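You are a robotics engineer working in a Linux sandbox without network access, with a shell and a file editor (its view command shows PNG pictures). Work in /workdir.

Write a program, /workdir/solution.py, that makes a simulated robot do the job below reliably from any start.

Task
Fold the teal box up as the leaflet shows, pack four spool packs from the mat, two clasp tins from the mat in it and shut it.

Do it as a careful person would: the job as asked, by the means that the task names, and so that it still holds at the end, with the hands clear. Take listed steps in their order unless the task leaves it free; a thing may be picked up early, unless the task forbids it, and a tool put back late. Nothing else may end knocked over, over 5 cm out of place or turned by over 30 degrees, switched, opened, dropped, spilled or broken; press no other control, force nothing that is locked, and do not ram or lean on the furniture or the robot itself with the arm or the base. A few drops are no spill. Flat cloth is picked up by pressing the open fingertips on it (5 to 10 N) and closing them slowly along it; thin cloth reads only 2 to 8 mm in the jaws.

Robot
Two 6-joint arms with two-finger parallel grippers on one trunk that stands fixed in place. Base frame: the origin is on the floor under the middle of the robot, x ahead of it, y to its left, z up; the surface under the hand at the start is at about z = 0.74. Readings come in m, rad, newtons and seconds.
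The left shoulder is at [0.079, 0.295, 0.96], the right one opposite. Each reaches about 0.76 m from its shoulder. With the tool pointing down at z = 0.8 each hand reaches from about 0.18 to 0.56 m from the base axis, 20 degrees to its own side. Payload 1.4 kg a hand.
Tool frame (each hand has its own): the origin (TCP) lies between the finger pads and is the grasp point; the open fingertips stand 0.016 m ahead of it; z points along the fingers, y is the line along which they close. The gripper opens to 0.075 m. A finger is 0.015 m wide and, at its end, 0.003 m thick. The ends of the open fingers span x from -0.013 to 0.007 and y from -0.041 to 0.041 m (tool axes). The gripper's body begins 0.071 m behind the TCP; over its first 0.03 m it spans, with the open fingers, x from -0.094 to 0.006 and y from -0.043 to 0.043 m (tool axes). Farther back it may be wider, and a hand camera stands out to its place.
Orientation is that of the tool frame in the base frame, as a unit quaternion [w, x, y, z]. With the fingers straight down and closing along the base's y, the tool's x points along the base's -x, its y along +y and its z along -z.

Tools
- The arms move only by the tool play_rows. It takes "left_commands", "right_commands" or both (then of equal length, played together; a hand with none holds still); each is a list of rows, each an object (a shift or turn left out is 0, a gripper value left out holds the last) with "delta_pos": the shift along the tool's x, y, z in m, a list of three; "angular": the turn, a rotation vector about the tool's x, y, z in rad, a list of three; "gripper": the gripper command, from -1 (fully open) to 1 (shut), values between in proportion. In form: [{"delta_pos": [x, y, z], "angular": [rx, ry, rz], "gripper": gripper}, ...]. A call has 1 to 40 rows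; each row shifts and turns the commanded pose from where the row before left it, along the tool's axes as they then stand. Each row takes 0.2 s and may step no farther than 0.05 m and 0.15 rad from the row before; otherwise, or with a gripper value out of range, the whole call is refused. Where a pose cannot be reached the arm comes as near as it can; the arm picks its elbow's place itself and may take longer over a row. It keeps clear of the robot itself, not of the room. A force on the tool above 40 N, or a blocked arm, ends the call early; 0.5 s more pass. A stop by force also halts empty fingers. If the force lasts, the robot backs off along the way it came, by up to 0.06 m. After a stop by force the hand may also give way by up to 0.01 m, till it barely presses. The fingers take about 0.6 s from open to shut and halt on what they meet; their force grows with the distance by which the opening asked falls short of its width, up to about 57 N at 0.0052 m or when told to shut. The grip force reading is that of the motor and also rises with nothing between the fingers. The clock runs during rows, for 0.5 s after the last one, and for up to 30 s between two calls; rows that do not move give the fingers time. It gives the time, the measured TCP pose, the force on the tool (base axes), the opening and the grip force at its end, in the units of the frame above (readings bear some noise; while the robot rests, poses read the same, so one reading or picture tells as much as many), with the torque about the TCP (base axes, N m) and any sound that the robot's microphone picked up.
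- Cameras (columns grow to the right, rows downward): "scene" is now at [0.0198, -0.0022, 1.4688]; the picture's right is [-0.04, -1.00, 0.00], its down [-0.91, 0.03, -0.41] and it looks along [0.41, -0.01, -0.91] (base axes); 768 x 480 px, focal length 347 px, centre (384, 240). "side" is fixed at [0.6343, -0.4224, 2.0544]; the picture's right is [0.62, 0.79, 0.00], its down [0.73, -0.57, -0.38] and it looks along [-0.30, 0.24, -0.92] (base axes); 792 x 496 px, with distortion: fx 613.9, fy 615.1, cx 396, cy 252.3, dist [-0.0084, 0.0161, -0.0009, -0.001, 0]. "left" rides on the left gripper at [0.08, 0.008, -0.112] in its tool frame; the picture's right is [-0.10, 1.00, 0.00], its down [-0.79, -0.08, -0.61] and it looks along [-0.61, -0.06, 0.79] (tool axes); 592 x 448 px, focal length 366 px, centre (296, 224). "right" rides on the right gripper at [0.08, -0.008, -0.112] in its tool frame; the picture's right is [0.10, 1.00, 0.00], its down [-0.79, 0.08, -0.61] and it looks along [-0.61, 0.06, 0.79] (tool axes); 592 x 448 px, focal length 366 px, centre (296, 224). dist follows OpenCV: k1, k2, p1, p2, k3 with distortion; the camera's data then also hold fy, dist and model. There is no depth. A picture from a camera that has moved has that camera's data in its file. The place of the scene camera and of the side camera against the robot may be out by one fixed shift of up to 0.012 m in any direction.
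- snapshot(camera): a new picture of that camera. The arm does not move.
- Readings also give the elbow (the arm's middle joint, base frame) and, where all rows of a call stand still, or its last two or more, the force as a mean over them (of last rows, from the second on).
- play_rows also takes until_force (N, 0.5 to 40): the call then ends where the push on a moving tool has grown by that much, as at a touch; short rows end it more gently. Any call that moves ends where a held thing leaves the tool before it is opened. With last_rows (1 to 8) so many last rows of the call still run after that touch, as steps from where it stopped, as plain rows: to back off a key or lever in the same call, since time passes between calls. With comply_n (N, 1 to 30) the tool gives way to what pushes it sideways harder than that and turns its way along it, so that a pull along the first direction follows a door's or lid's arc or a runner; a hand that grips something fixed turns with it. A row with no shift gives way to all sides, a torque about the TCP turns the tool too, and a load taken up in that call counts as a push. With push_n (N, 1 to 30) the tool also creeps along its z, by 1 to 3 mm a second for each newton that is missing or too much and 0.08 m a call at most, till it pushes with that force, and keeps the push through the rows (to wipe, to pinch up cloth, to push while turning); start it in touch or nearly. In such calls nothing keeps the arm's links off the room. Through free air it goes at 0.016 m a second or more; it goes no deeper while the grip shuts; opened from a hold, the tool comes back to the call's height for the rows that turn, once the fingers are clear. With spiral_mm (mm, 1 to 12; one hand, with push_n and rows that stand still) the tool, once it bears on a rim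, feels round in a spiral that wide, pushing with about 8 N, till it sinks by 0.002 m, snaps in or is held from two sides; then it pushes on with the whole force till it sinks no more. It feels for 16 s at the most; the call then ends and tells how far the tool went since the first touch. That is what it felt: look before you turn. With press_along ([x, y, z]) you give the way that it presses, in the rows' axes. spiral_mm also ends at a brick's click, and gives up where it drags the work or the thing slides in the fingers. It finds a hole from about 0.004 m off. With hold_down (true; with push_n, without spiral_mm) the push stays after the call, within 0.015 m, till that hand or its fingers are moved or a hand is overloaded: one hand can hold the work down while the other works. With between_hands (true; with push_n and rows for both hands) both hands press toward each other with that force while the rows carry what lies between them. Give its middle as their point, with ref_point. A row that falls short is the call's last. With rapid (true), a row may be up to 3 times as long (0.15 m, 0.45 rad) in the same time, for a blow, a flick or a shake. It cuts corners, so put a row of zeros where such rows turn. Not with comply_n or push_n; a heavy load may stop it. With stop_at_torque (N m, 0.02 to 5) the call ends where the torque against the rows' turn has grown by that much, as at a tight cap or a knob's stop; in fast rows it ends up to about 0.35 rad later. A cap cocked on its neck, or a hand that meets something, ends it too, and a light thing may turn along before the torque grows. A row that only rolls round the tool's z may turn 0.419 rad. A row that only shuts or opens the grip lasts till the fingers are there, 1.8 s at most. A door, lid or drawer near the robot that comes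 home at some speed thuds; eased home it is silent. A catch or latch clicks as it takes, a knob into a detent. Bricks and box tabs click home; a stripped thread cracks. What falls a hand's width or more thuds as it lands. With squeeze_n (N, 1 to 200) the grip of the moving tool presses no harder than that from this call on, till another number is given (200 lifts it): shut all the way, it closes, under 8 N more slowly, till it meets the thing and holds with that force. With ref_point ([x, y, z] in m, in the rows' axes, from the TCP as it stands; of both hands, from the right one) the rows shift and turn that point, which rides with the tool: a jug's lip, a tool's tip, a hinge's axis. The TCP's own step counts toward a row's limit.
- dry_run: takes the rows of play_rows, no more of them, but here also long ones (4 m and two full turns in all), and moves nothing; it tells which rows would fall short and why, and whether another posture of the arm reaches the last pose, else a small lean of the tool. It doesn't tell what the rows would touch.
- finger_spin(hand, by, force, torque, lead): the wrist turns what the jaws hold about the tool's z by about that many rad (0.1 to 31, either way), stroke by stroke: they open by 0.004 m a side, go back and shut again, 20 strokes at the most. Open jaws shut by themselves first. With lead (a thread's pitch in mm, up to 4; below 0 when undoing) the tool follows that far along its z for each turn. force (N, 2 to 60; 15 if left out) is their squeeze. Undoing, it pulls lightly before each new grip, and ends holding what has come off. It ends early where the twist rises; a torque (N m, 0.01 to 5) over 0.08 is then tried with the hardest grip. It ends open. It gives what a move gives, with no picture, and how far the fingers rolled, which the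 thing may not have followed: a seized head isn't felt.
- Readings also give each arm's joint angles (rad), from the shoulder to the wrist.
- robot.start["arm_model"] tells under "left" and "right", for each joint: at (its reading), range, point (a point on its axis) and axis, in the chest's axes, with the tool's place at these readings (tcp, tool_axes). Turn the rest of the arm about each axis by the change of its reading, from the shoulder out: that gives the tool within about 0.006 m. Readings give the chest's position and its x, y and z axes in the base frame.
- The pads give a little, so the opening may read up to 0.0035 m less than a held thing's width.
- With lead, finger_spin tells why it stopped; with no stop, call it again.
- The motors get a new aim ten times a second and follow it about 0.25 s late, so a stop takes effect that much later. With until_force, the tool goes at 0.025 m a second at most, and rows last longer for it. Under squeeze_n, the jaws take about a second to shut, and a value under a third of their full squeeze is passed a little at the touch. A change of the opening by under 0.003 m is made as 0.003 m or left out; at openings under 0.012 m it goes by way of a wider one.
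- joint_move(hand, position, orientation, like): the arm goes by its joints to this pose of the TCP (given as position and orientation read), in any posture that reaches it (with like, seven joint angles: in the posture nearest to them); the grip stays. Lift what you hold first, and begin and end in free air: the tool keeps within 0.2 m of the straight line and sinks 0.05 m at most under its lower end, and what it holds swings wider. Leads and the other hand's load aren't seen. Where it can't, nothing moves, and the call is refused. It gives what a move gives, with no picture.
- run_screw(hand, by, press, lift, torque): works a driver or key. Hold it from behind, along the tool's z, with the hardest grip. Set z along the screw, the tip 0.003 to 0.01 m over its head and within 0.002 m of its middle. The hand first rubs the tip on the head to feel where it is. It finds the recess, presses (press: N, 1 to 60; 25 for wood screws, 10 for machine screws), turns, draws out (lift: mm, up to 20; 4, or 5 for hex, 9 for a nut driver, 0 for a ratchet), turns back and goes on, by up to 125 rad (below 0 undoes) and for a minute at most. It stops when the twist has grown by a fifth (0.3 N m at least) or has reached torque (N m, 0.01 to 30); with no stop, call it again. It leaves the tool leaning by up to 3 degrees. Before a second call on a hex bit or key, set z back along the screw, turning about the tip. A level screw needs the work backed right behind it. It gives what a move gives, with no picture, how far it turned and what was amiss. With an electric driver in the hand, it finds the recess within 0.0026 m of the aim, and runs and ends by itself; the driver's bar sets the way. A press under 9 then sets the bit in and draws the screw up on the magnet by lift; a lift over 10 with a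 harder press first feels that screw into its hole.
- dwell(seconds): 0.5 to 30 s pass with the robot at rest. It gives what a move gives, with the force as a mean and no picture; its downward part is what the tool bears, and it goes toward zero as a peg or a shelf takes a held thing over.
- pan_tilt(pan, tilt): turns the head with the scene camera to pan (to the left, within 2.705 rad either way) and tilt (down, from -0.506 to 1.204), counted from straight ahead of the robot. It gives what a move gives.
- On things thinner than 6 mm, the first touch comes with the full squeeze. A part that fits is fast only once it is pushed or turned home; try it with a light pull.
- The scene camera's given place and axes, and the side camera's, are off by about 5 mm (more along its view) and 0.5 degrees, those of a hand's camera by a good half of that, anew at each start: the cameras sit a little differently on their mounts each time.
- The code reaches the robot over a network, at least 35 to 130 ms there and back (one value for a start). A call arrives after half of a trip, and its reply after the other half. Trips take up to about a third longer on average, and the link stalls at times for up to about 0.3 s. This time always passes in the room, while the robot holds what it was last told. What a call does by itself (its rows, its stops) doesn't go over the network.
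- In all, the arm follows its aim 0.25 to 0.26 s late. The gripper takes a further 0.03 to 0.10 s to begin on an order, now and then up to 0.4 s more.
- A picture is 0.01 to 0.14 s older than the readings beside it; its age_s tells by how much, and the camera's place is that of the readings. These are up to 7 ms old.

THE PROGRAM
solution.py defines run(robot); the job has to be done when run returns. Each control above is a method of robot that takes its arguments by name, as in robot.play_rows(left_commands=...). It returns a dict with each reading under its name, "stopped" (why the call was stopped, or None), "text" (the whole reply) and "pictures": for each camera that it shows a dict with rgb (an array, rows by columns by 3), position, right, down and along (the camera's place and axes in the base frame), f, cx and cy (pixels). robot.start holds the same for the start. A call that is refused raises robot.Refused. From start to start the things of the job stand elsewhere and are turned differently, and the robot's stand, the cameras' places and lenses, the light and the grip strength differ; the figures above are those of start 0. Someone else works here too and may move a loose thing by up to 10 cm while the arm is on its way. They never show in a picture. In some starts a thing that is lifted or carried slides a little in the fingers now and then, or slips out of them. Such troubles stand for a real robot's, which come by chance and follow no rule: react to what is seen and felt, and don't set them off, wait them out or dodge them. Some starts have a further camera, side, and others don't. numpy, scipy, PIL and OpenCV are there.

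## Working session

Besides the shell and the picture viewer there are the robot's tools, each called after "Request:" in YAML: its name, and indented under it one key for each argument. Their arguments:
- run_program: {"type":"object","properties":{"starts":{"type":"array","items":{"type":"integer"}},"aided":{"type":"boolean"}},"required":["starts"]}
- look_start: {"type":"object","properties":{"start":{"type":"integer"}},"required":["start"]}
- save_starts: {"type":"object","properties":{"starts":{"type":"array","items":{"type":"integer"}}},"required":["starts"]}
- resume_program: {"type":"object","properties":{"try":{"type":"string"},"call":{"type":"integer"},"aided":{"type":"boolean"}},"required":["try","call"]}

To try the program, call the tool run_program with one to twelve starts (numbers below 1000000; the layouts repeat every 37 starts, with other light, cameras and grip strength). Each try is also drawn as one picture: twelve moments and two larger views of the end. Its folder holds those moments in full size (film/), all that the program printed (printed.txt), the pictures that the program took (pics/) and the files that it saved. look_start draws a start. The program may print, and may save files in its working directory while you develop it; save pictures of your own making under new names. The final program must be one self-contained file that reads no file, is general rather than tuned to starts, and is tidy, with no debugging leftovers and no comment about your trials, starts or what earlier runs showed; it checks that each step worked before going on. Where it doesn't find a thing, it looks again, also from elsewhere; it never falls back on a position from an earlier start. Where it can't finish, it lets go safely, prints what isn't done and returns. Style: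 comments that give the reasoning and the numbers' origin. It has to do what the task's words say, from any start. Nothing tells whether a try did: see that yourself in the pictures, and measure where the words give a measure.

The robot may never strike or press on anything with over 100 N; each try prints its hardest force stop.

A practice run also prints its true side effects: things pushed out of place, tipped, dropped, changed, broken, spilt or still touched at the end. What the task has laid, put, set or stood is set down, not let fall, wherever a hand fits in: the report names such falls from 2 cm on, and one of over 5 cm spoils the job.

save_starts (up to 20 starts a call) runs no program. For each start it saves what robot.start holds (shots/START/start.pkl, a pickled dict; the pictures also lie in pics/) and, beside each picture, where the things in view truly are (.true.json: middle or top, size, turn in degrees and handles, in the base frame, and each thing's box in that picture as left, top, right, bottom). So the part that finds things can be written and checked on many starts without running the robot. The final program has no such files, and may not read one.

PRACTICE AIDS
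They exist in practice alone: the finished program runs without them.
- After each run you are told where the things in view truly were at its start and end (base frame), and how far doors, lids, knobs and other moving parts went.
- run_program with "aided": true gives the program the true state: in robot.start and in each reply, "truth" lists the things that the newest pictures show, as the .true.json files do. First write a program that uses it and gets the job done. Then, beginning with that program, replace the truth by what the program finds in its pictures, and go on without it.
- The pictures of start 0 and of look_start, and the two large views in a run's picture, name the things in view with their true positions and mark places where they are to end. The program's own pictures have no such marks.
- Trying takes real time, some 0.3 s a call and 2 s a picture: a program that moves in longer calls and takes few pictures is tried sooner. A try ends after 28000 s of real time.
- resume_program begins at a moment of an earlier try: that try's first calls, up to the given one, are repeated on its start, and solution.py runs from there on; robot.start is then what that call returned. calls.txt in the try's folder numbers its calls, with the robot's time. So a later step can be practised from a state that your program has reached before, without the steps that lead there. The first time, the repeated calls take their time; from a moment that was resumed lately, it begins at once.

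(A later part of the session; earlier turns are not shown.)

```bash
cd /workdir; wc -l src/*; cat src/p9*
```

```text
   104 src/p0_head.py
   327 src/p1_arm.py
    96 src/p2_box.py
   227 src/p3_view.py
    89 src/p4_items.py
   312 src/p5_bench.py
   273 src/p6_plan.py
   550 src/p7_fold.py
   179 src/p8_pack.py
   143 src/p9_main.py
  2300 total


# -------------------------------------------------------------------- the job

WALLS, WINGS = ([f'{end} {part}' for end in ENDS] for part in ('wall', 'wing'))
EARS = [f'{end} {which} ear' for which in ('front', 'back') for end in ENDS]


def perform(bench, step, choice, wary):
    cast = []
    cast += [Hand(bench, side, way, cast, wary) for side, way in zip(choice.cast, choice.ways)]
    try:
        step.stroke(*cast)
        done = True
    except Setback as setback:
        print(f'{step.name}: {setback}')
        bench.back_off()
        done = False
    bench.look(step.leaves if done or any(hand.worked for hand in cast) else None)
    return done or any(hand.worked for hand in cast)


def keep_at(bench, due, what):
    """Do the steps that due(state, tries) lists, in any order, till it lists none.

    tries counts for each step how often in a row it has been done to little avail.
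    """
    tries, slides, wary = Counter(), 0, True
    for _ in range(60):
        steps = due(bench.box, tries)
        if not steps:
            return
        if max(tries.values(), default=0) > 9:
            break
        step, choice = plan(bench, steps, may_move=slides < 4)
        if choice.cast is None:
            break
        before = bench.box
        wary = perform(bench, step, choice, wary)
        slides = slides + 1 if step not in steps else 0
        if wary and step in steps:
            gained = sum(bench.box[name] - before[name] for name, angle in step.leaves.items() if angle >= 0)
            tries[step.name] = 0 if gained > 8 and before.get(step.name, 90) < 60 else tries[step.name] + 1
            if gained < 2.5:
                bench.misses.append((step.name, choice))
    raise GiveUp(what)


def calibrate(bench):
    """Has to be done anew if the blank was moved meanwhile."""
    for arm in bench.arms.values():
        for _ in range(3):
            before = pose_of(bench.box)
            fits = bench.calibrate(arm)
            bench.look()
            if fits and remoteness(pose_of(bench.box), before) < 0.005:
                break
        else:
            raise GiveUp(f'the {arm.side} arm cannot be calibrated')


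def raise_sides(bench):
    """They cannot be bent again once the ears are in, and the front only locks if they stand well."""
    keep_at(bench, lambda state, tries: [outer_panel(name, state, tries[name]) for name in WALLS
                                         if state[name] < 85 - 1.5 * tries[name]], 'the side walls are not up')


def fold_ears(bench):
    keep_at(bench, lambda state, tries: [fold_ear(name, state, tries[name]) for name in EARS
                                         if state[name] < 82 - 3 * tries[name]], 'the ears are not folded in')


def lock_front(bench):
    def due(state, tries):
        wall, top, inner = (state[name] for name in ('front wall', 'wall top', 'inner wall'))
        if wall > 80 and top + inner > 155:
            locked = bench.rig.heard.count('click') >= 2 or tries['tabs'] >= 2
            return [] if locked and wall > 85 and top + inner > 168 else [seat_front(state)]
        if top < 20 and wall < 20:
            return [crease_wall_top(state)]
        return [tuck_front(state) if top > 45 - 4 * tries['front wall'] else fold_front_over(state)]

    keep_at(bench, due, 'the front wall is not locked')


def crease_lid(bench):
    """The wings and the flap can only be bent while the table backs the lid."""
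    keep_at(bench, lambda state, tries: [outer_panel(name, state, tries[name]) for name in WINGS + ['flap']
                                         if state[name] < (52 if name == 'flap' else 85 - tries[name])],
            'the wings and the flap are not folded')


def raise_back(bench):
    keep_at(bench, lambda state, tries: [raise_back_wall(state)] if state['back wall'] < 25 else [],
            'the back wall is not up')


def pack(bench):
    for _ in range(40):
        if len(bench.packed) == len(PLACES):
            return
        step, choice = plan(bench, [loading()], may_move=True)
        if choice.cast is None:
            break
        if step.name != 'packing':
            perform(bench, step, choice, False)
            continue
        transfer = Packer(bench).next_transfer()
        if transfer is None:
            bench.misses += [(step.name, choice)] * 3
            bench.look()
            continue
        try:
            move_item(bench, transfer)
            if transfer.end.item.foot == BOARD:
                bench.packed.append(bench.in_box(transfer.end.item))
        except Setback as setback:
            print(f'{transfer.start.item.kind.name}: {setback}')
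            bench.back_off()
        bench.look()
    raise GiveUp(f'only {len(bench.packed)} of the {len(PLACES)} items are packed')


def shut(bench):
    def due(state, tries):
        down = state['back wall'] > 80 and state['back wall'] + state['lid'] > 174
        return [] if down else [shut_lid(state, bench.packed)]

    keep_at(bench, due, 'the lid is not shut')


STAGES = [Bench.survey, calibrate, raise_sides, fold_ears, lock_front, crease_lid, raise_back, pack, shut]


def run(robot):
    bench = Bench(robot)
    try:
        for stage in STAGES:
            stage(bench)
        print('The box is folded, packed and shut.')
    except (GiveUp, Setback, robot.Refused) as reason:
        bench.back_off()
        print(f'Not done: {reason}.')
```

```bash
cd /workdir; cat src/p7*
```

```text
# -------------------------------------------------------------------- strokes

PAD = 0.003  # the fingertips stand this much farther apart than the opening reads
OPEN = WIDE + PAD
AXLE = np.array([0, BOARD / 2])
SINK = -0.004  # aiming this far into what is touched covers the error of the hand's height
GENTLY = 0.004  # m a row at touch-down; faster, the knock reads near the 40 N stop
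# A crease yields at about 0.2 N m, a fresh one at half as much again. Held for 5 s, it then
# rests at 0.59 of the angle it was bent to: a right angle takes 152 degrees.
HOLD = 25  # rows


class Crease:
    """A hinge line on the table and how a hand stands to it, with its jaws closing across the line.

    Points and forces in the plane across it are (outward, up). A tilt lifts the outer finger.
    """

    def __init__(self, place, outward, length, way):
        self.origin, self.outward, self.length = np.r_[place, 0], np.r_[outward, 0], length
        self.axis, self.flip = cross(self.outward, UP), way.flip
        self.R = upright(self.axis * way.flip, way.lean)

    def space(self, vector):
        return self.outward * vector[0] + UP * vector[1]

    def jaws(self, inner, outer, on_inner=(0, 0), on_outer=(0, 0), shut=None):
        """Both fingertips and the force that each is to give; shut: a span to ask for instead of theirs."""
        across, a, b = np.subtract(outer, inner), self.space(on_inner), self.space(on_outer)
        gap = max(0, (np.hypot(*across) if shut is None else shut) - PAD)
        return Aim(self.origin + self.space(inner + across / 2), turn(self.axis, bearing(across)) @ self.R, gap,
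                   wrench(a + b, cross(self.space(across / 2), b - a)))

    def finger(self, outer, tilt, force=(0, 0), span=PAD):
        """Only the outer fingertip works."""
        return self.jaws(outer - span * ray(tilt), outer, on_outer=force)

    def pinch(self, depth, tilt, span, height=SINK, press=0, pull=0, share=1, shut=None):
        """The inner fingertip presses on the card, depth inside the hinge."""
        inner, force = np.array([-depth, BOARD + height + 0.002 * max(0, ray(tilt)[1])]), np.array([-pull, -press])
        return self.jaws(inner, inner + span * ray(tilt), force * (1 + share) / 2, force * (1 - share) / 2, shut)

    def astride(self, tilt, radius, span=PAD, press=0):
        """The panel lies between the fingers and along them, their tips at a radius from the hinge."""
        along, half = ray(90 + tilt), ray(tilt) * span / 2
        middle, force = AXLE + radius * along, -press * (along + (0, 1)) / 4
        return self.jaws(middle - half, middle + half, force, force)

    def tips(self, hand):
        """Where the inner and the outer fingertip are."""
        p, R, gap, _ = hand.pose()
        half = -self.flip * R[:, 1] * (gap + PAD) / 2
        return [np.array([(tip - self.origin) @ self.outward, tip[2]]) for tip in (p - half, p + half)]

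    def measure(self, hand):
        """Depth, tilt and span, as pinch takes them."""
        inner, outer = self.tips(hand)
        return -inner[0], bearing(outer - inner), np.hypot(*(outer - inner))


def land(hand, crease, depth, span, press, over=0):
    """Set the inner fingertip on the card and the outer one on the table; gives depth and tilt."""
    tilt = -np.degrees(BOARD / span)
    hand.come(crease.pinch(depth, tilt, span, 0.035 + over))
    hand.go([crease.pinch(depth, tilt, span, 0.008)], speed=0.01)
    depth -= crease.measure(hand)[0] - depth  # friction leaves the tips some mm off; now that can be read
    hand.go([crease.pinch(depth, tilt, span), crease.pinch(depth, tilt, span, press=press, share=0.3)], speed=GENTLY)
    return crease.measure(hand)[0], tilt


def let_go(hand, crease, press):
    depth, tilt, span = crease.measure(hand)
    depth = max(depth, 0)
    hand.relax()
    hand.go([crease.pinch(depth, tilt * 0.8, min(OPEN, span + 0.025), press=press / 3),
             crease.pinch(depth + 0.004, tilt / 2, OPEN, 0.004), crease.pinch(depth + 0.008, 0, OPEN, 0.012),
             crease.pinch(depth + 0.008, 0, OPEN, 0.06)], closing=0.012, turning=0.14, squeeze_n=200)


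def prise(hand, crease, span, press, squeeze, pull, shut_by, top):
    """Lift a flat panel by friction on its cut edge, while the inner fingertip keeps the card down."""
    depth, tilt = land(hand, crease, span - crease.length - 0.0065, span, press)
    shut = depth + crease.length - shut_by
    hand.go([crease.pinch(depth, tilt, span, press=press, pull=pull, share=0.3, shut=shut)] * 3,
            closing=0.005, squeeze_n=squeeze)
    depth, _, span = crease.measure(hand)
    hand.go([crease.pinch(depth, t, span, press=press, pull=pull, shut=shut) for t in np.arange(tilt + 1, top, 1.3)],
            closing=1, squeeze_n=squeeze)


def crack(hand, crease):
    """Take a fresh crease over its peak; the long pinch bears more before the edge slips."""
    prise(hand, crease, min(OPEN, crease.length + 0.03), press=19, squeeze=14, pull=4, shut_by=0.012, top=15)
    let_go(hand, crease, 19)


def lift(hand, crease, angle, top=42):
    """With the inner fingertip in the crease itself, the panel turns with the hand like a gripped bar."""
    rise = crease.length * ray(max(angle, 5))
    # The squeeze is only as hard as the inner fingertip's friction bears, till the panel rises against it.
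    press, squeeze = (19, 14) if angle < 4 else (15, 12)
    depth, tilt = land(hand, crease, 0.01, crease.length + 0.017, press, rise[1])
    grip = {'pull': 3.5, 'shut': rise[0] - 0.005}
    hand.go([crease.pinch(depth, tilt, crease.length + 0.017, press=press, share=0.6, **grip)] * 3,
            closing=0.0045, squeeze_n=squeeze)
    depth, _, span = crease.measure(hand)
    aims = [crease.pinch(depth, t, span, press=np.interp(t, (12, 36), (press, 11)), **grip)
            for t in np.linspace(tilt, top, 20)[1:]]
    hand.go(aims + aims[-1:] * 8, closing=1, squeeze_n=squeeze)
    let_go(hand, crease, 11)


def overbend(hand, crease, radius, top):
    """Holding the upright panel by its faces, lay it over inward and come back."""
    aims = [crease.astride(t, radius, press=5) for t in np.linspace(0, top, 14)]
    hand.go(aims + aims[-1:] * HOLD, turning=0.11)
    hand.go([crease.astride(top / 2, radius, press=2), crease.astride(0, radius + 0.002),
             crease.astride(0, radius + 0.004, 0.043), crease.astride(0, crease.length + 0.025, 0.043)],
            speed=0.02, turning=0.12, closing=0.012)


def erect(hand, crease, angle, top):
    """Shut the jaws round a slanting panel while rising: its edge rides up the outer finger."""
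    out, up = crease.length * ray(angle)
    overlap, span = min(0.026, up - 0.001), out + 0.02
    height = up - 0.001 - overlap
    hand.come(crease.pinch(0.008, -2, span, 0.03 + up))
    hand.go([crease.pinch(0.008, -2, span, height + 0.008)], speed=0.01)
    depth = 0.016 - crease.measure(hand)[0]
    hand.go([crease.pinch(depth, -2, span, height - 0.001, press=0 if height > 0 else 3)], speed=0.003)
    aims = []
    for now in np.r_[np.arange(span - 0.004, 0.004, -0.0035), PAD]:
        edge = crease.length * ray(max(angle, bearing((now - PAD, overlap))))
        outer = min(edge[0] + BOARD / 2, (out + now) / 2 + 0.002)
        aims.append(crease.pinch(now - outer, -2, now, edge[1] - overlap - 0.007, press=4, share=0))
    hand.go(aims, closing=1, squeeze_n=200)
    overbend(hand, crease, crease.length - overlap - 0.003, top)


def take_upright(hand, crease, radius, squeeze=200):
    hand.come(crease.astride(0, crease.length + 0.025, 0.048))
    hand.go([crease.astride(0, radius, 0.048), crease.astride(0, radius)], closing=0.012, squeeze_n=squeeze)


def outer_panel(name, state, tries):
    """The next step for a side wall, a wing or the flap."""
    angle, panel = state[name], PANELS[name]
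    line = panel.hinge[:2], panel.outward[:2], {'wall': WALL, 'wing': WING, 'flap': FLAP}[name.split()[-1]]
    # The flap only has to lead into the box; it gets its last bend as the lid shuts.
    full = 22 if name == 'flap' else 61 + (2 * tries if angle > 60 else 0)

    def stroke(hand):
        crease, top = Crease(*line, hand.way), hand.way.spot
        if angle < 4 and tries % 2:
            crack(hand, crease)
        elif angle < 17:  # any flatter, and the jaws of erect jam on the edge
            lift(hand, crease, angle)
        elif angle < 58:
            erect(hand, crease, angle, top)
        else:
            take_upright(hand, crease, crease.length / 2)
            overbend(hand, crease, crease.length / 2, top)

    # Where no hand reaches the full bend, a part of it at least gives a wall to carry the box by.
    tops = [(0, full), (0.5, 25)] if 17 <= angle < 58 and name.endswith('wall') else [(0, full)]
    ways = [Way(cost + abs(lean) / 200, flip, lean, top) for cost, top in tops for flip in (1, -1)
            for lean in (0, 15, 30, -12)[:4 if angle < 17 else 3]]
    leaves = {name: angle + 16 if angle < 17 else 0.59 * (90 + full)}
    if angle >= 17:  # a side wall's ears meet the flat panels beside them and are bent back a little
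        leaves.update({ear: -8 for ear in HINGED if PANELS[ear].parent == name})
    return Step(name, stroke, [ways], EITHER_HAND, leaves)


def pin_ways(spots, state):
    """Shut fingers that press on one of these spots, from any side that the box leaves free."""
    card, ways = cKDTree(box_points(state)), []
    for spot, heading, lean in product(spots, range(0, 360, 60), (12, 30)):
        aim = Aim(np.array(spot), upright(np.r_[ray(heading), 0], lean), 0)
        centres, radii = hand_in_space(aim)
        if (card.query(centres)[0] - radii)[centres[:, 2] > spot[2] + 0.015].min() > 0.006:
            ways.append(Way(lean / 600, spot=aim))
    return ways


def pin(hand, aim, press):
    hand.come(raised(aim, 0.08))
    hand.go([raised(aim, 0.008)], speed=0.012)
    hand.go([raised(aim, SINK), raised(aim, SINK)._replace(push=wrench(-UP * press))], speed=GENTLY)


def unpin(hand):
    aim = hand.aim._replace(push=NO_PUSH)
    hand.go([aim, raised(aim, 0.08)], speed=0.02)


def touch_down(side, state):
    """Pictures tell a hand's height least well; one touch on the card mends that."""
    def stroke(hand):
        pin(hand, hand.way.spot, 6)
        hand.is_at_height(BOARD)
        unpin(hand)

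    spots = [(0, y, BOARD) for y in (0.17, 0.05, -0.07, -0.22)]
    return Step('touch', stroke, [[way for way in pin_ways(spots, state) if way.spot.R[2, 2] < -0.9]], [(side,)], {})


def fold_ear(name, state, tries):
    """Grip the ear by its faces and roll the wrist, while the other hand keeps the blank from turning."""
    end, which, _ = name.split()
    s, t = ENDS[end], 1 if which == 'front' else -1
    corner, wall, angle = np.array([s * SIDE_HINGE, t * EAR_HINGE, BOARD / 2]), state[end + ' wall'], state[name]
    top = 153 + (4 * tries if angle > 60 else 0)

    def stroke(hand, helper):
        flip, lean = hand.way.flip, hand.way.lean

        def on_ear(wall, angle, gap=0, height=0, torque=0):
            tilt = turn(Y * -s, wall)
            up, inward = tilt @ X * s, tilt @ UP
            along = Y * t * ray(angle)[0] + inward * ray(angle)[1]
            # The fingers widen toward the tool's -x; that side has to stay clear of the wall.
            p = corner + up * (0.029 + height) + along * (0.05 if flip > 0 else 0.043)
            R = np.array([along * flip, cross(-up, along * flip), -up]).T @ turn(Y, -lean)
            return Aim(p, R, gap, wrench((0, 0, 0), cross(Y * t, inward) * torque))

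        hand.come(on_ear(wall, angle, 0.04, 0.045))
        pin(helper, helper.way.spot, 11)
        hand.go([on_ear(wall, angle, 0.04)] + [on_ear(wall, angle)] * 2, closing=0.012, squeeze_n=200)
        aims = [on_ear(87, a, torque=0.25) for a in np.arange(top, angle, -6)[::-1]]
        hand.go(aims + aims[-1:] * HOLD, turning=0.12)
        hand.go([on_ear(87, a) for a in np.linspace(top, 90, 8)] + [on_ear(87, 90, 0.025), on_ear(87, 90, 0.025, 0.045)],
                turning=0.14, closing=0.012)
        unpin(helper)

    grips = [Way(0.02 * (flip < 0) + lean / 400, flip, lean) for flip in (1, -1) for lean in (0, 10, 20)]
    spots = [(x, y, BOARD) for x in (-0.055, 0.055) for y in (0.175, 0.12, -0.19, -0.27)
             if np.hypot(x - corner[0], y - corner[1]) > 0.095]
    return Step(name, stroke, [grips, pin_ways(spots, state)], EITHER_WAY_ROUND, {name: 0.59 * top})


# The front is a chain of three panels. Its strokes are made from outside by a hand that leans
# far out (LOW), so that its finger gets under the card and the edge slides along it.
LOW = -50
FRONT = TOP_HINGE - FRONT_HINGE
FRONT_WAYS = [Way(0, -1, 20), Way(0.1, -1, 8), Way(0.1, -1, 30)]
RIGHT_AND_LEFT, LEFT_AND_RIGHT = [('right', 'left')], [('left', 'right')]


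def crease_wall_top(state):
    """A fresh crease of the wall top would not yield later. One hand prises up the inner wall with
    its fingertip just behind that crease; the other gets under the edge and takes it further."""
    length = INNER_END - TOP_HINGE

    def stroke(hand, helper):
        own = Crease((-0.02, TOP_HINGE), (0, 1), length, hand.way)
        beside = Crease((0.052, TOP_HINGE), (0, 1), length, helper.way)

        def free(tip):
            return beside.finger(np.array(tip), LOW, span=0.04)

        def under(angle, share):
            tip = AXLE + length * ray(angle) + BOARD / 2 * ray(angle - 90) - 0.013 * ray(max(angle, 90 + LOW))
            return beside.finger(tip, LOW, share * 4.7 * ray(angle + 90), 0.04)

        helper.come(free((0.11, 0.07)))
        prise(hand, own, OPEN, press=17, squeeze=12, pull=3, shut_by=0.01, top=17)
        helper.go([free((0.078, 0.02))])
        helper.go([free((0.066, 0.007)), free((0.052, 0.007)), under(20, 0), under(23, 0.6)], speed=0.007)
        depth, _, span = own.measure(hand)
        hand.go([own.pinch(depth + 0.003, 17, span + 0.007, press=17, pull=1)], speed=0.008, closing=1, squeeze_n=200)
        helper.go([under(*stage) for stage in np.linspace((26, 0.7), (56, 1.1), 10)] + [under(56, 1.1)] * 15)
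        helper.go([under(45, 0.5), under(25, 0), free((0.075, 0.012)), free((0.11, 0.09))])
        depth = own.measure(hand)[0]
        hand.go([own.pinch(depth, 0, OPEN, 0.002), own.pinch(depth, 0, OPEN, 0.07)])

    return Step('wall top', stroke, [FRONT_WAYS, [Way(0, -1, 0), Way(0.1, -1, 15)]], RIGHT_AND_LEFT,
                {'front wall': state['front wall'], 'wall top': 28, 'inner wall': 0})


BRACE_WAYS = [Way(0, -1, 24), Way(0.05, -1, 33), Way(0.1, -1, 12)]


def brace(hand):
    """One fingertip pins the base, the other keeps the near wall from being pushed open."""
    crease = Crease((-SIDE_HINGE, -0.035), (-1, 0), WALL, hand.way)
    hand.come(crease.pinch(0.051, 0, OPEN, 0.085))
    hand.go([crease.pinch(0.051, 0, OPEN, 0.008)], speed=0.012)
    hand.go([crease.pinch(0.051, 3, OPEN), crease.pinch(0.051, 3, OPEN, press=16)], speed=GENTLY)
    depth = crease.measure(hand)[0]
    hand.go([crease.pinch(depth, 3, depth + PAD, press=16)])
    return crease


def unbrace(hand, crease):
    depth = crease.measure(hand)[0]
    clear = crease.pinch(depth, 0, OPEN, 0.004)
    back = -clear.R[:, 2] * (1, 1, 0)
    hand.go([crease.pinch(depth, 0, OPEN, -0.002), clear, clear._replace(p=clear.p + UP * 0.07 + back * 0.03),
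             clear._replace(p=clear.p + UP * 0.09 + back * 0.12)], closing=0.012)


def fold_front_over(state):
    """One finger sweeps the whole front up against the ears, and the wall top on over them."""
    start, length = max(0, state['front wall']), INNER_END - TOP_HINGE
    bent = state['wall top'] + state['inner wall']

    def tip(wall, top):
        # Till the front stands, an error of the force shows as one of the overlap; so that is ample at first.
        overlap = np.interp(wall + top, (130, 180), (0.021, 0.015))
        return (AXLE + FRONT * ray(wall) + length * ray(wall + top) + 0.004 * ray(wall + top - 90)
                - overlap * ray(max(wall + top, 90 + LOW)))

    def stroke(hand, helper):
        crease = Crease((-0.02, FRONT_HINGE), (0, 1), FRONT, hand.way)

        def pushing(point, force=(0, 0)):
            return crease.finger(point, LOW, force, 0.055)  # the other finger has to stay clear of the card's edge

        braced = brace(helper)
        first = np.array([tip(start, bent)[0], max(0.011, tip(start, bent)[1] - 0.008)])
        hand.come(pushing(first + (0.07, 0.08)))
        hand.go([pushing(first + shift) for shift in ((0.05, 0.02), (0.035, 0), (0, 0))], speed=0.012)
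        # Under the force that lifts the front wall, the wall top gives by some 22 degrees.
        stages = [(8, bent + 15, 2.6), *[(wall, bent + 22, force) for wall, force in ((22, 3.4), (42, 3), (65, 3), (86, 3))],
                  (89, max(62, bent + 22), 4.6), (89, 80, 5.5), (89, 97, 5.8), (89, 108, 6.3)]
        last, trim = (start, bent), np.zeros(2)
        for *angles, force in (stage for stage in stages if stage[0] > start):
            hand.go([pushing(tip(wall, top), force * ray(wall + top + 90) + trim)
                     for wall, top in np.linspace(last, angles, 5)[1:]])
            # The creases' forces are only roughly known; what is missing shows as a lag of the finger.
            last, trim = angles, np.clip(trim + 80 * (tip(*angles) - crease.tips(hand)[1]), -2, 2)
        hand.go([pushing(tip(*last), 6.3 * ray(sum(last) + 90) + trim)] * 15)
        hand.go([pushing(tip(88, 70), 3 * ray(250)), pushing(tip(70, 60), 2 * ray(220)),
                 pushing(tip(50, 52)), pushing(tip(50, 52) + (0.04, 0.04))])
        unbrace(helper, braced)

    return Step('front wall', stroke, [FRONT_WAYS, BRACE_WAYS], LEFT_AND_RIGHT,
                {'front wall': 52, 'wall top': 56, 'inner wall': 5})


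def squeeze_home(hand, crease):
    """The tabs scrape over the base to their slots, and both have to click."""
    for inner, tilt, push in (((-0.03, 0.018), -10, (5, -3)), ((-0.031, 0.012), -4, (4, -3))):
        outer = inner + ray(tilt) * (BOARD / 2 - inner[0]) / ray(tilt)[0]
        hand.go([crease.jaws(inner, outer, push, (-4, 0))], speed=0.006, closing=0.007)

    def astride(span, height, press=0):
        return crease.jaws((out - max(span, 0.01), height), (out, height), shut=span)._replace(push=wrench(-UP * press))

    out = crease.tips(hand)[1][0]
    for span in (0.024, 0.019, 0.015, 0.012):
        hand.go([astride(span, 0.011, 3)] * 3, squeeze_n=200)
    # The jaws' own friction would keep the tabs from dropping, so they push down while they squeeze:
    # hard and low to bring the tabs over the slots, then lightly from higher up to stroke them in.
    for squeeze, height in ((26, 0.016), (14, 0.03), (34, 0.016), (18, 0.03)):
        if hand.clicks() < 2:
            out = sum(crease.tips(hand))[0] / 2 + 0.005
            hand.go([astride(0.019, 0.012), astride(0.019, height)], squeeze_n=200)
            hand.go([astride(PAD, height)] * 5 + [astride(PAD, height - 0.005, 16)] * 6, closing=1, squeeze_n=squeeze)
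            hand.relax()
    # Wide open, lest an inner wall that did not catch hooks on the finger.
    aim = astride(0.01, 0.012)._replace(gap=0.065)
    hand.go([aim, raised(aim, 0.09)], squeeze_n=200)


def tuck_front(state):
    """The outer finger stands the front wall up, the inner one folds the inner wall down over the ears."""
    start = min(state['front wall'], 66)

    def tip(wall):
        return AXLE + FRONT * ray(wall) + BOARD / 2 * ray(wall - 90) - 0.012 * ray(max(wall, 90 + LOW))

    def stroke(hand, helper):
        crease = Crease((0, FRONT_HINGE), (0, 1), FRONT, hand.way)
        braced = brace(helper)
        first = np.maximum(tip(start) - (0, 0.008), 0.006)
        hand.come(crease.finger(first + (0.05, 0.08), LOW, span=OPEN))
        hand.go([crease.finger(first + shift, LOW, span=OPEN) for shift in ((0.04, 0.03), (0.025, 0), (0, 0))])
        trim = np.zeros(2)
        for walls in (np.linspace(start, 70, 4), np.linspace(70, 86, 4)):
            hand.go([crease.finger(tip(wall), LOW, 4.4 * ray(wall + 90) + trim, OPEN) for wall in walls[1:]])
            trim = np.clip(trim + 150 * (tip(walls[-1]) - crease.tips(hand)[1]), -3, 3)
        lift_by = trim[1]
        # slope: of the inner wall, below level. Past 90 the front wall would lever the ears inward.
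        for slope, wall, force in ((-30, 87, 0), (-15, 87, 1), (0, 88, 3), (15, 89, 6), (30, 90, 7), (45, 90, 7)):
            ridge = AXLE + FRONT * ray(wall) - (INNER_HINGE - TOP_HINGE) * ray(min(slope, 5))
            inner = ridge - np.interp(slope, (0, 56), (0.03, 0.034)) * ray(slope) + BOARD / 2 * ray(90 + slope)
            across, normal = ray(np.interp(slope, (-25, 0, 30, 60), (LOW, -36, -24, -12))), ray(wall - 90)
            outer = inner + across * ((AXLE - inner) @ normal + BOARD / 2) / (across @ normal)
            on_inner = force * ray(slope - 90)
            # The outer finger gives what is then missing of the front crease's 0.2 N m.
            on_outer = max(0, (0.2 - inner[0] * on_inner[1] + inner[1] * on_inner[0]) / max(0.03, outer[1]))
            on_outer = -on_outer * normal * np.interp(slope, (0, 55), (1, 0.7)) + (0, lift_by)
            hand.go([crease.jaws(inner, outer, on_inner, on_outer)], closing=0.007)
            lift_by = np.clip(lift_by + 150 * (outer - crease.tips(hand)[1])[1], -6, 3)
        unbrace(helper, braced)
        squeeze_home(hand, crease)

    return Step('inner wall', stroke, [FRONT_WAYS, BRACE_WAYS], LEFT_AND_RIGHT, {'front wall': 90, **TUCKED})


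def seat_front(state):
    """For an inner wall that is down but has not caught."""
    def stroke(hand):
        crease = Crease((0, FRONT_HINGE), (0, 1), FRONT, hand.way)
        hand.come(crease.jaws((-0.048, 0.085), (0.015, 0.085)))
        hand.go([crease.jaws((-0.048, 0.02), (0.015, 0.018))], speed=0.01)
        squeeze_home(hand, crease)

    ways = [Way(lean / 300, flip, lean) for flip in (1, -1) for lean in (10, 20)]
    return Step('tabs', stroke, [ways], EITHER_HAND, {'front wall': 90, **TUCKED})


def lid_end(wall, lid):
    """Where the lid ends, seen from the back wall's hinge."""
    return AXLE + (-FRONT_HINGE - LID_HINGE) * ray(wall) + LID * ray(wall + lid)


def raise_back_wall(state):
    """Lift the lid by its flap while the other hand pins the base: the back wall's crease bears the most."""
    def stroke(hand, helper):
        crease = Crease((-0.02, -FRONT_HINGE), (0, -1), FLAP, hand.way)

        def holding(wall, tilt, radius=0.022, span=PAD, share=1):
            middle, half = lid_end(wall, wall / 10) + radius * ray(90 + tilt), ray(tilt) * span / 2
            return crease.jaws(middle - half, middle + half, *[share * 0.7 * ray(wall + 90)] * 2)

        start, tilt = state['back wall'], np.clip(state['flap'] - 90, -12, 10)
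        hand.come(holding(start, tilt, 0.07, 0.05, 0))
        pin(helper, helper.way.spot, 11)
        hand.go([holding(start, tilt, span=0.05, share=0), holding(start, 0, share=0)], closing=0.012, squeeze_n=200)
        aims = [holding(wall, np.interp(wall, (35, 88), (10, 38))) for wall in np.linspace(start, 88, 23)]
        hand.go(aims + aims[-1:] * 15)
        hand.go([holding(75, 45), holding(62, 30, share=0.3), holding(52, 25, share=0),
                 holding(52, 25, span=0.043, share=0), holding(52, 25, 0.075, 0.043, 0)], closing=0.012)
        unpin(helper)

    spots = [(x, y, BOARD) for x in (-0.04, 0.04) for y in (0, 0.025)]
    grips = [Way(0, 1, 22), Way(0.05, 1, 10), Way(0.05, 1, 32)]
    return Step('back wall', stroke, [grips, pin_ways(spots, state)], RIGHT_AND_LEFT,
                {'back wall': 35, 'lid': 0, 'flap': state['flap']})


def slide(state, target):
    """Take the box to a pose by an upright side wall; a flat blank is dragged, and cannot be turned."""
    here, there = frame_of(state), Frame(*target)
    walls = [s for end, s in ENDS.items() if state[end + ' wall'] > 58]

    def moved(aim, share):
        between = Frame(*(pose_of(state) + (target - pose_of(state)) * share))
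        return here.inward(between.outward(aim))

    def carry(hand):
        s, y = hand.way.spot
        crease = Crease((s * SIDE_HINGE, y), (s, 0), WALL, hand.way)
        hand.come(crease.astride(0, 0.075, 0.04))
        hand.go([crease.astride(0, 0.032, 0.04), crease.astride(0, 0.032)], closing=0.01, squeeze_n=25)
        hand.go([moved(crease.astride(0, 0.032), share) for share in np.linspace(0.2, 1, 5)], speed=0.012, turning=0.05)
        hand.go([moved(crease.astride(0, radius, 0.034), 1) for radius in (0.032, 0.08)], closing=0.01, squeeze_n=200)

    def drag(hand):
        # The fingertips hold on card a little better than card holds on the table, and need that much push.
        aim, course = raised(hand.way.spot, SINK), here.R.T @ (there.origin - here.origin)
        push = wrench(12 * (0.5 * course / max(np.linalg.norm(course), 0.001) - UP))
        pin(hand, hand.way.spot, 12)
        hand.go([moved(aim, share)._replace(push=push) for share in (0, 0.5, 1, 1)], speed=0.008)
        unpin(hand)

    leaves = dict(zip(('x', 'y', 'yaw'), target))
    if walls:
        ways = [Way(lean / 300 + abs(y), flip, lean, (s, y)) for s in walls for y in (0, -0.035, 0.035)
                for flip in (1, -1) for lean in (0, 22)]
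        return Step('carry', carry, [ways], EITHER_HAND, leaves)
    spots = [(x, -0.06, BOARD) for x in (-0.04, 0.04)]
    return Step('drag', drag, [pin_ways(spots, state)], EITHER_HAND, leaves)


def shut_lid(state, packed):
    """One finger sweeps the lid over from behind and then backs the box. The other hand keeps the box
    from sliding till the lid leans over it, then leads the flap inside and presses the lid down."""
    start = state['back wall'] + state['lid']
    rest = min(packed, key=lambda item: (item.kind is not PACK, abs(item.y) > 0.03, item.x))

    def stroke(hand, helper):
        back = Crease((-0.01, -FRONT_HINGE), (0, -1), LID, hand.way)
        front = Crease((0, FRONT_HINGE), (0, 1), LID, helper.way)

        def behind(angle, force, off=0):
            """angle: of the lid, from where it lay flat. The back wall yields first, up to its stop."""
            wall, slope = min(90, angle - max(0, angle - 50) * 0.2), np.interp(angle, (35, 90, 150), (65, 68, 58))
            along, short = max(angle, slope), np.interp(angle, (100, 155), (0.022, 0.06))
            tip = lid_end(wall, angle - wall) - short * ray(along) + (0.005 + off) * ray(along - 90)
            return back.finger(tip, slope - 90, force * ray(angle + 90))

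        def backing(out, up, force=0):
            return back.finger(np.array([out, up]), -15, (-force, 0))

        def on_lid(slope, short, off=0):
            """slope: of the lid, above level."""
            return (-2 * FRONT_HINGE, WALL + 0.002) + (LID - short) * ray(slope) + (0.002 + off) * ray(slope + 90)

        def on_flap(slope, flap, radius, force, press=1, off=0):
            outer = on_lid(slope, 0, -0.002) + radius * ray(slope - flap) + (0.002 + off) * ray(slope - flap + 90)
            return front.jaws(on_lid(slope, 0.016, off), outer, press * ray(slope - 90), force * ray(slope - flap - 90))

        def pressing(slope, force):
            return front.jaws(on_lid(slope, 0.016), on_lid(slope, 0.016) + 0.05 * ray(-13), (0, -force))

        trim = np.zeros(3)

        def lead(aim, backed=None, gain=0.5):
            helper.go([aim._replace(p=aim.p + trim)], partner=None if backed is None else backing(0.006, 0.035, backed),
                      speed=0.007, closing=0.006)
            trim[:] = np.clip(trim + gain * (aim.p - helper.pose().p), -0.012, 0.012)

        if start < 115:
            top = Crease((rest.x, rest.y + 0.008), (0, 1), LID, helper.way)
            pin(helper, top.finger(np.array([0, rest.foot + rest.kind.height]), -40), 9)
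        hand.come(behind(start + 8, 0, 0.09))
        hand.go([behind(start, 0, 0.03), behind(start, 0)])
        hand.go([behind(angle, 1.5 if angle < 100 else 2.5) for angle in np.arange(130, start - 6, -5)[::-1]]
                or [hand.aim])
        if start < 115:
            aim = helper.aim._replace(push=NO_PUSH)
            helper.go([aim._replace(p=aim.p + shift) for shift in ((0, 0, 0), (0, 0.045, 0.035), (0, 0.15, 0.06))],
                      speed=0.02)
        hand.go([behind(angle, 2.5) for angle in (134, 138, 143)])
        near = on_flap(32, 68, 0.028, 0, 0, 0.012)
        helper.come(near._replace(p=near.p + (0, 0.03, 0.03)))
        lead(near)
        lead(on_flap(31, 70, 0.028, 0, 0.7))
        hand.go([Aim(hand.aim.p + (0, -0.02, 0.025), hand.aim.R), backing(0.03, 0.09), backing(0.02, 0.035),
                 backing(0.007, 0.035)])
        # The flap's edge clears the inner wall only from 98 degrees on; past 115 it would stay bent too far.
        for slope, flap, radius, force in ((29, 85, 0.028, 1.5), (26, 100, 0.028, 3), (22, 108, 0.028, 4),
                                           (18, 108, 0.028, 4), (14, 106, 0.025, 4), (11, 102, 0.02, 3)):
            lead(on_flap(slope, flap, radius, force), 0.7 * force)
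        lead(pressing(10, 1.5), 2)
        for slope, force in ((6, 2), (2, 3), (0, 5), (0, 8)):
            lead(pressing(slope, force), 3, 0.3)
        helper.go([helper.aim] * HOLD)
        aim = helper.aim._replace(push=NO_PUSH)
        helper.go([aim, raised(aim, 0.04)], speed=0.004)
        hand.go([backing(0.03, 0.035), backing(0.04, 0.12)], speed=0.008)

    sweeps = [Way(0, 1, 22), Way(0.05, 1, 10), Way(0.05, 1, 32)]
    return Step('lid', stroke, [sweeps, [Way(0, -1, 13), Way(0.05, -1, 3), Way(0.05, -1, 25)]], RIGHT_AND_LEFT,
                {'back wall': 89, 'lid': 92, 'flap': 87})
```

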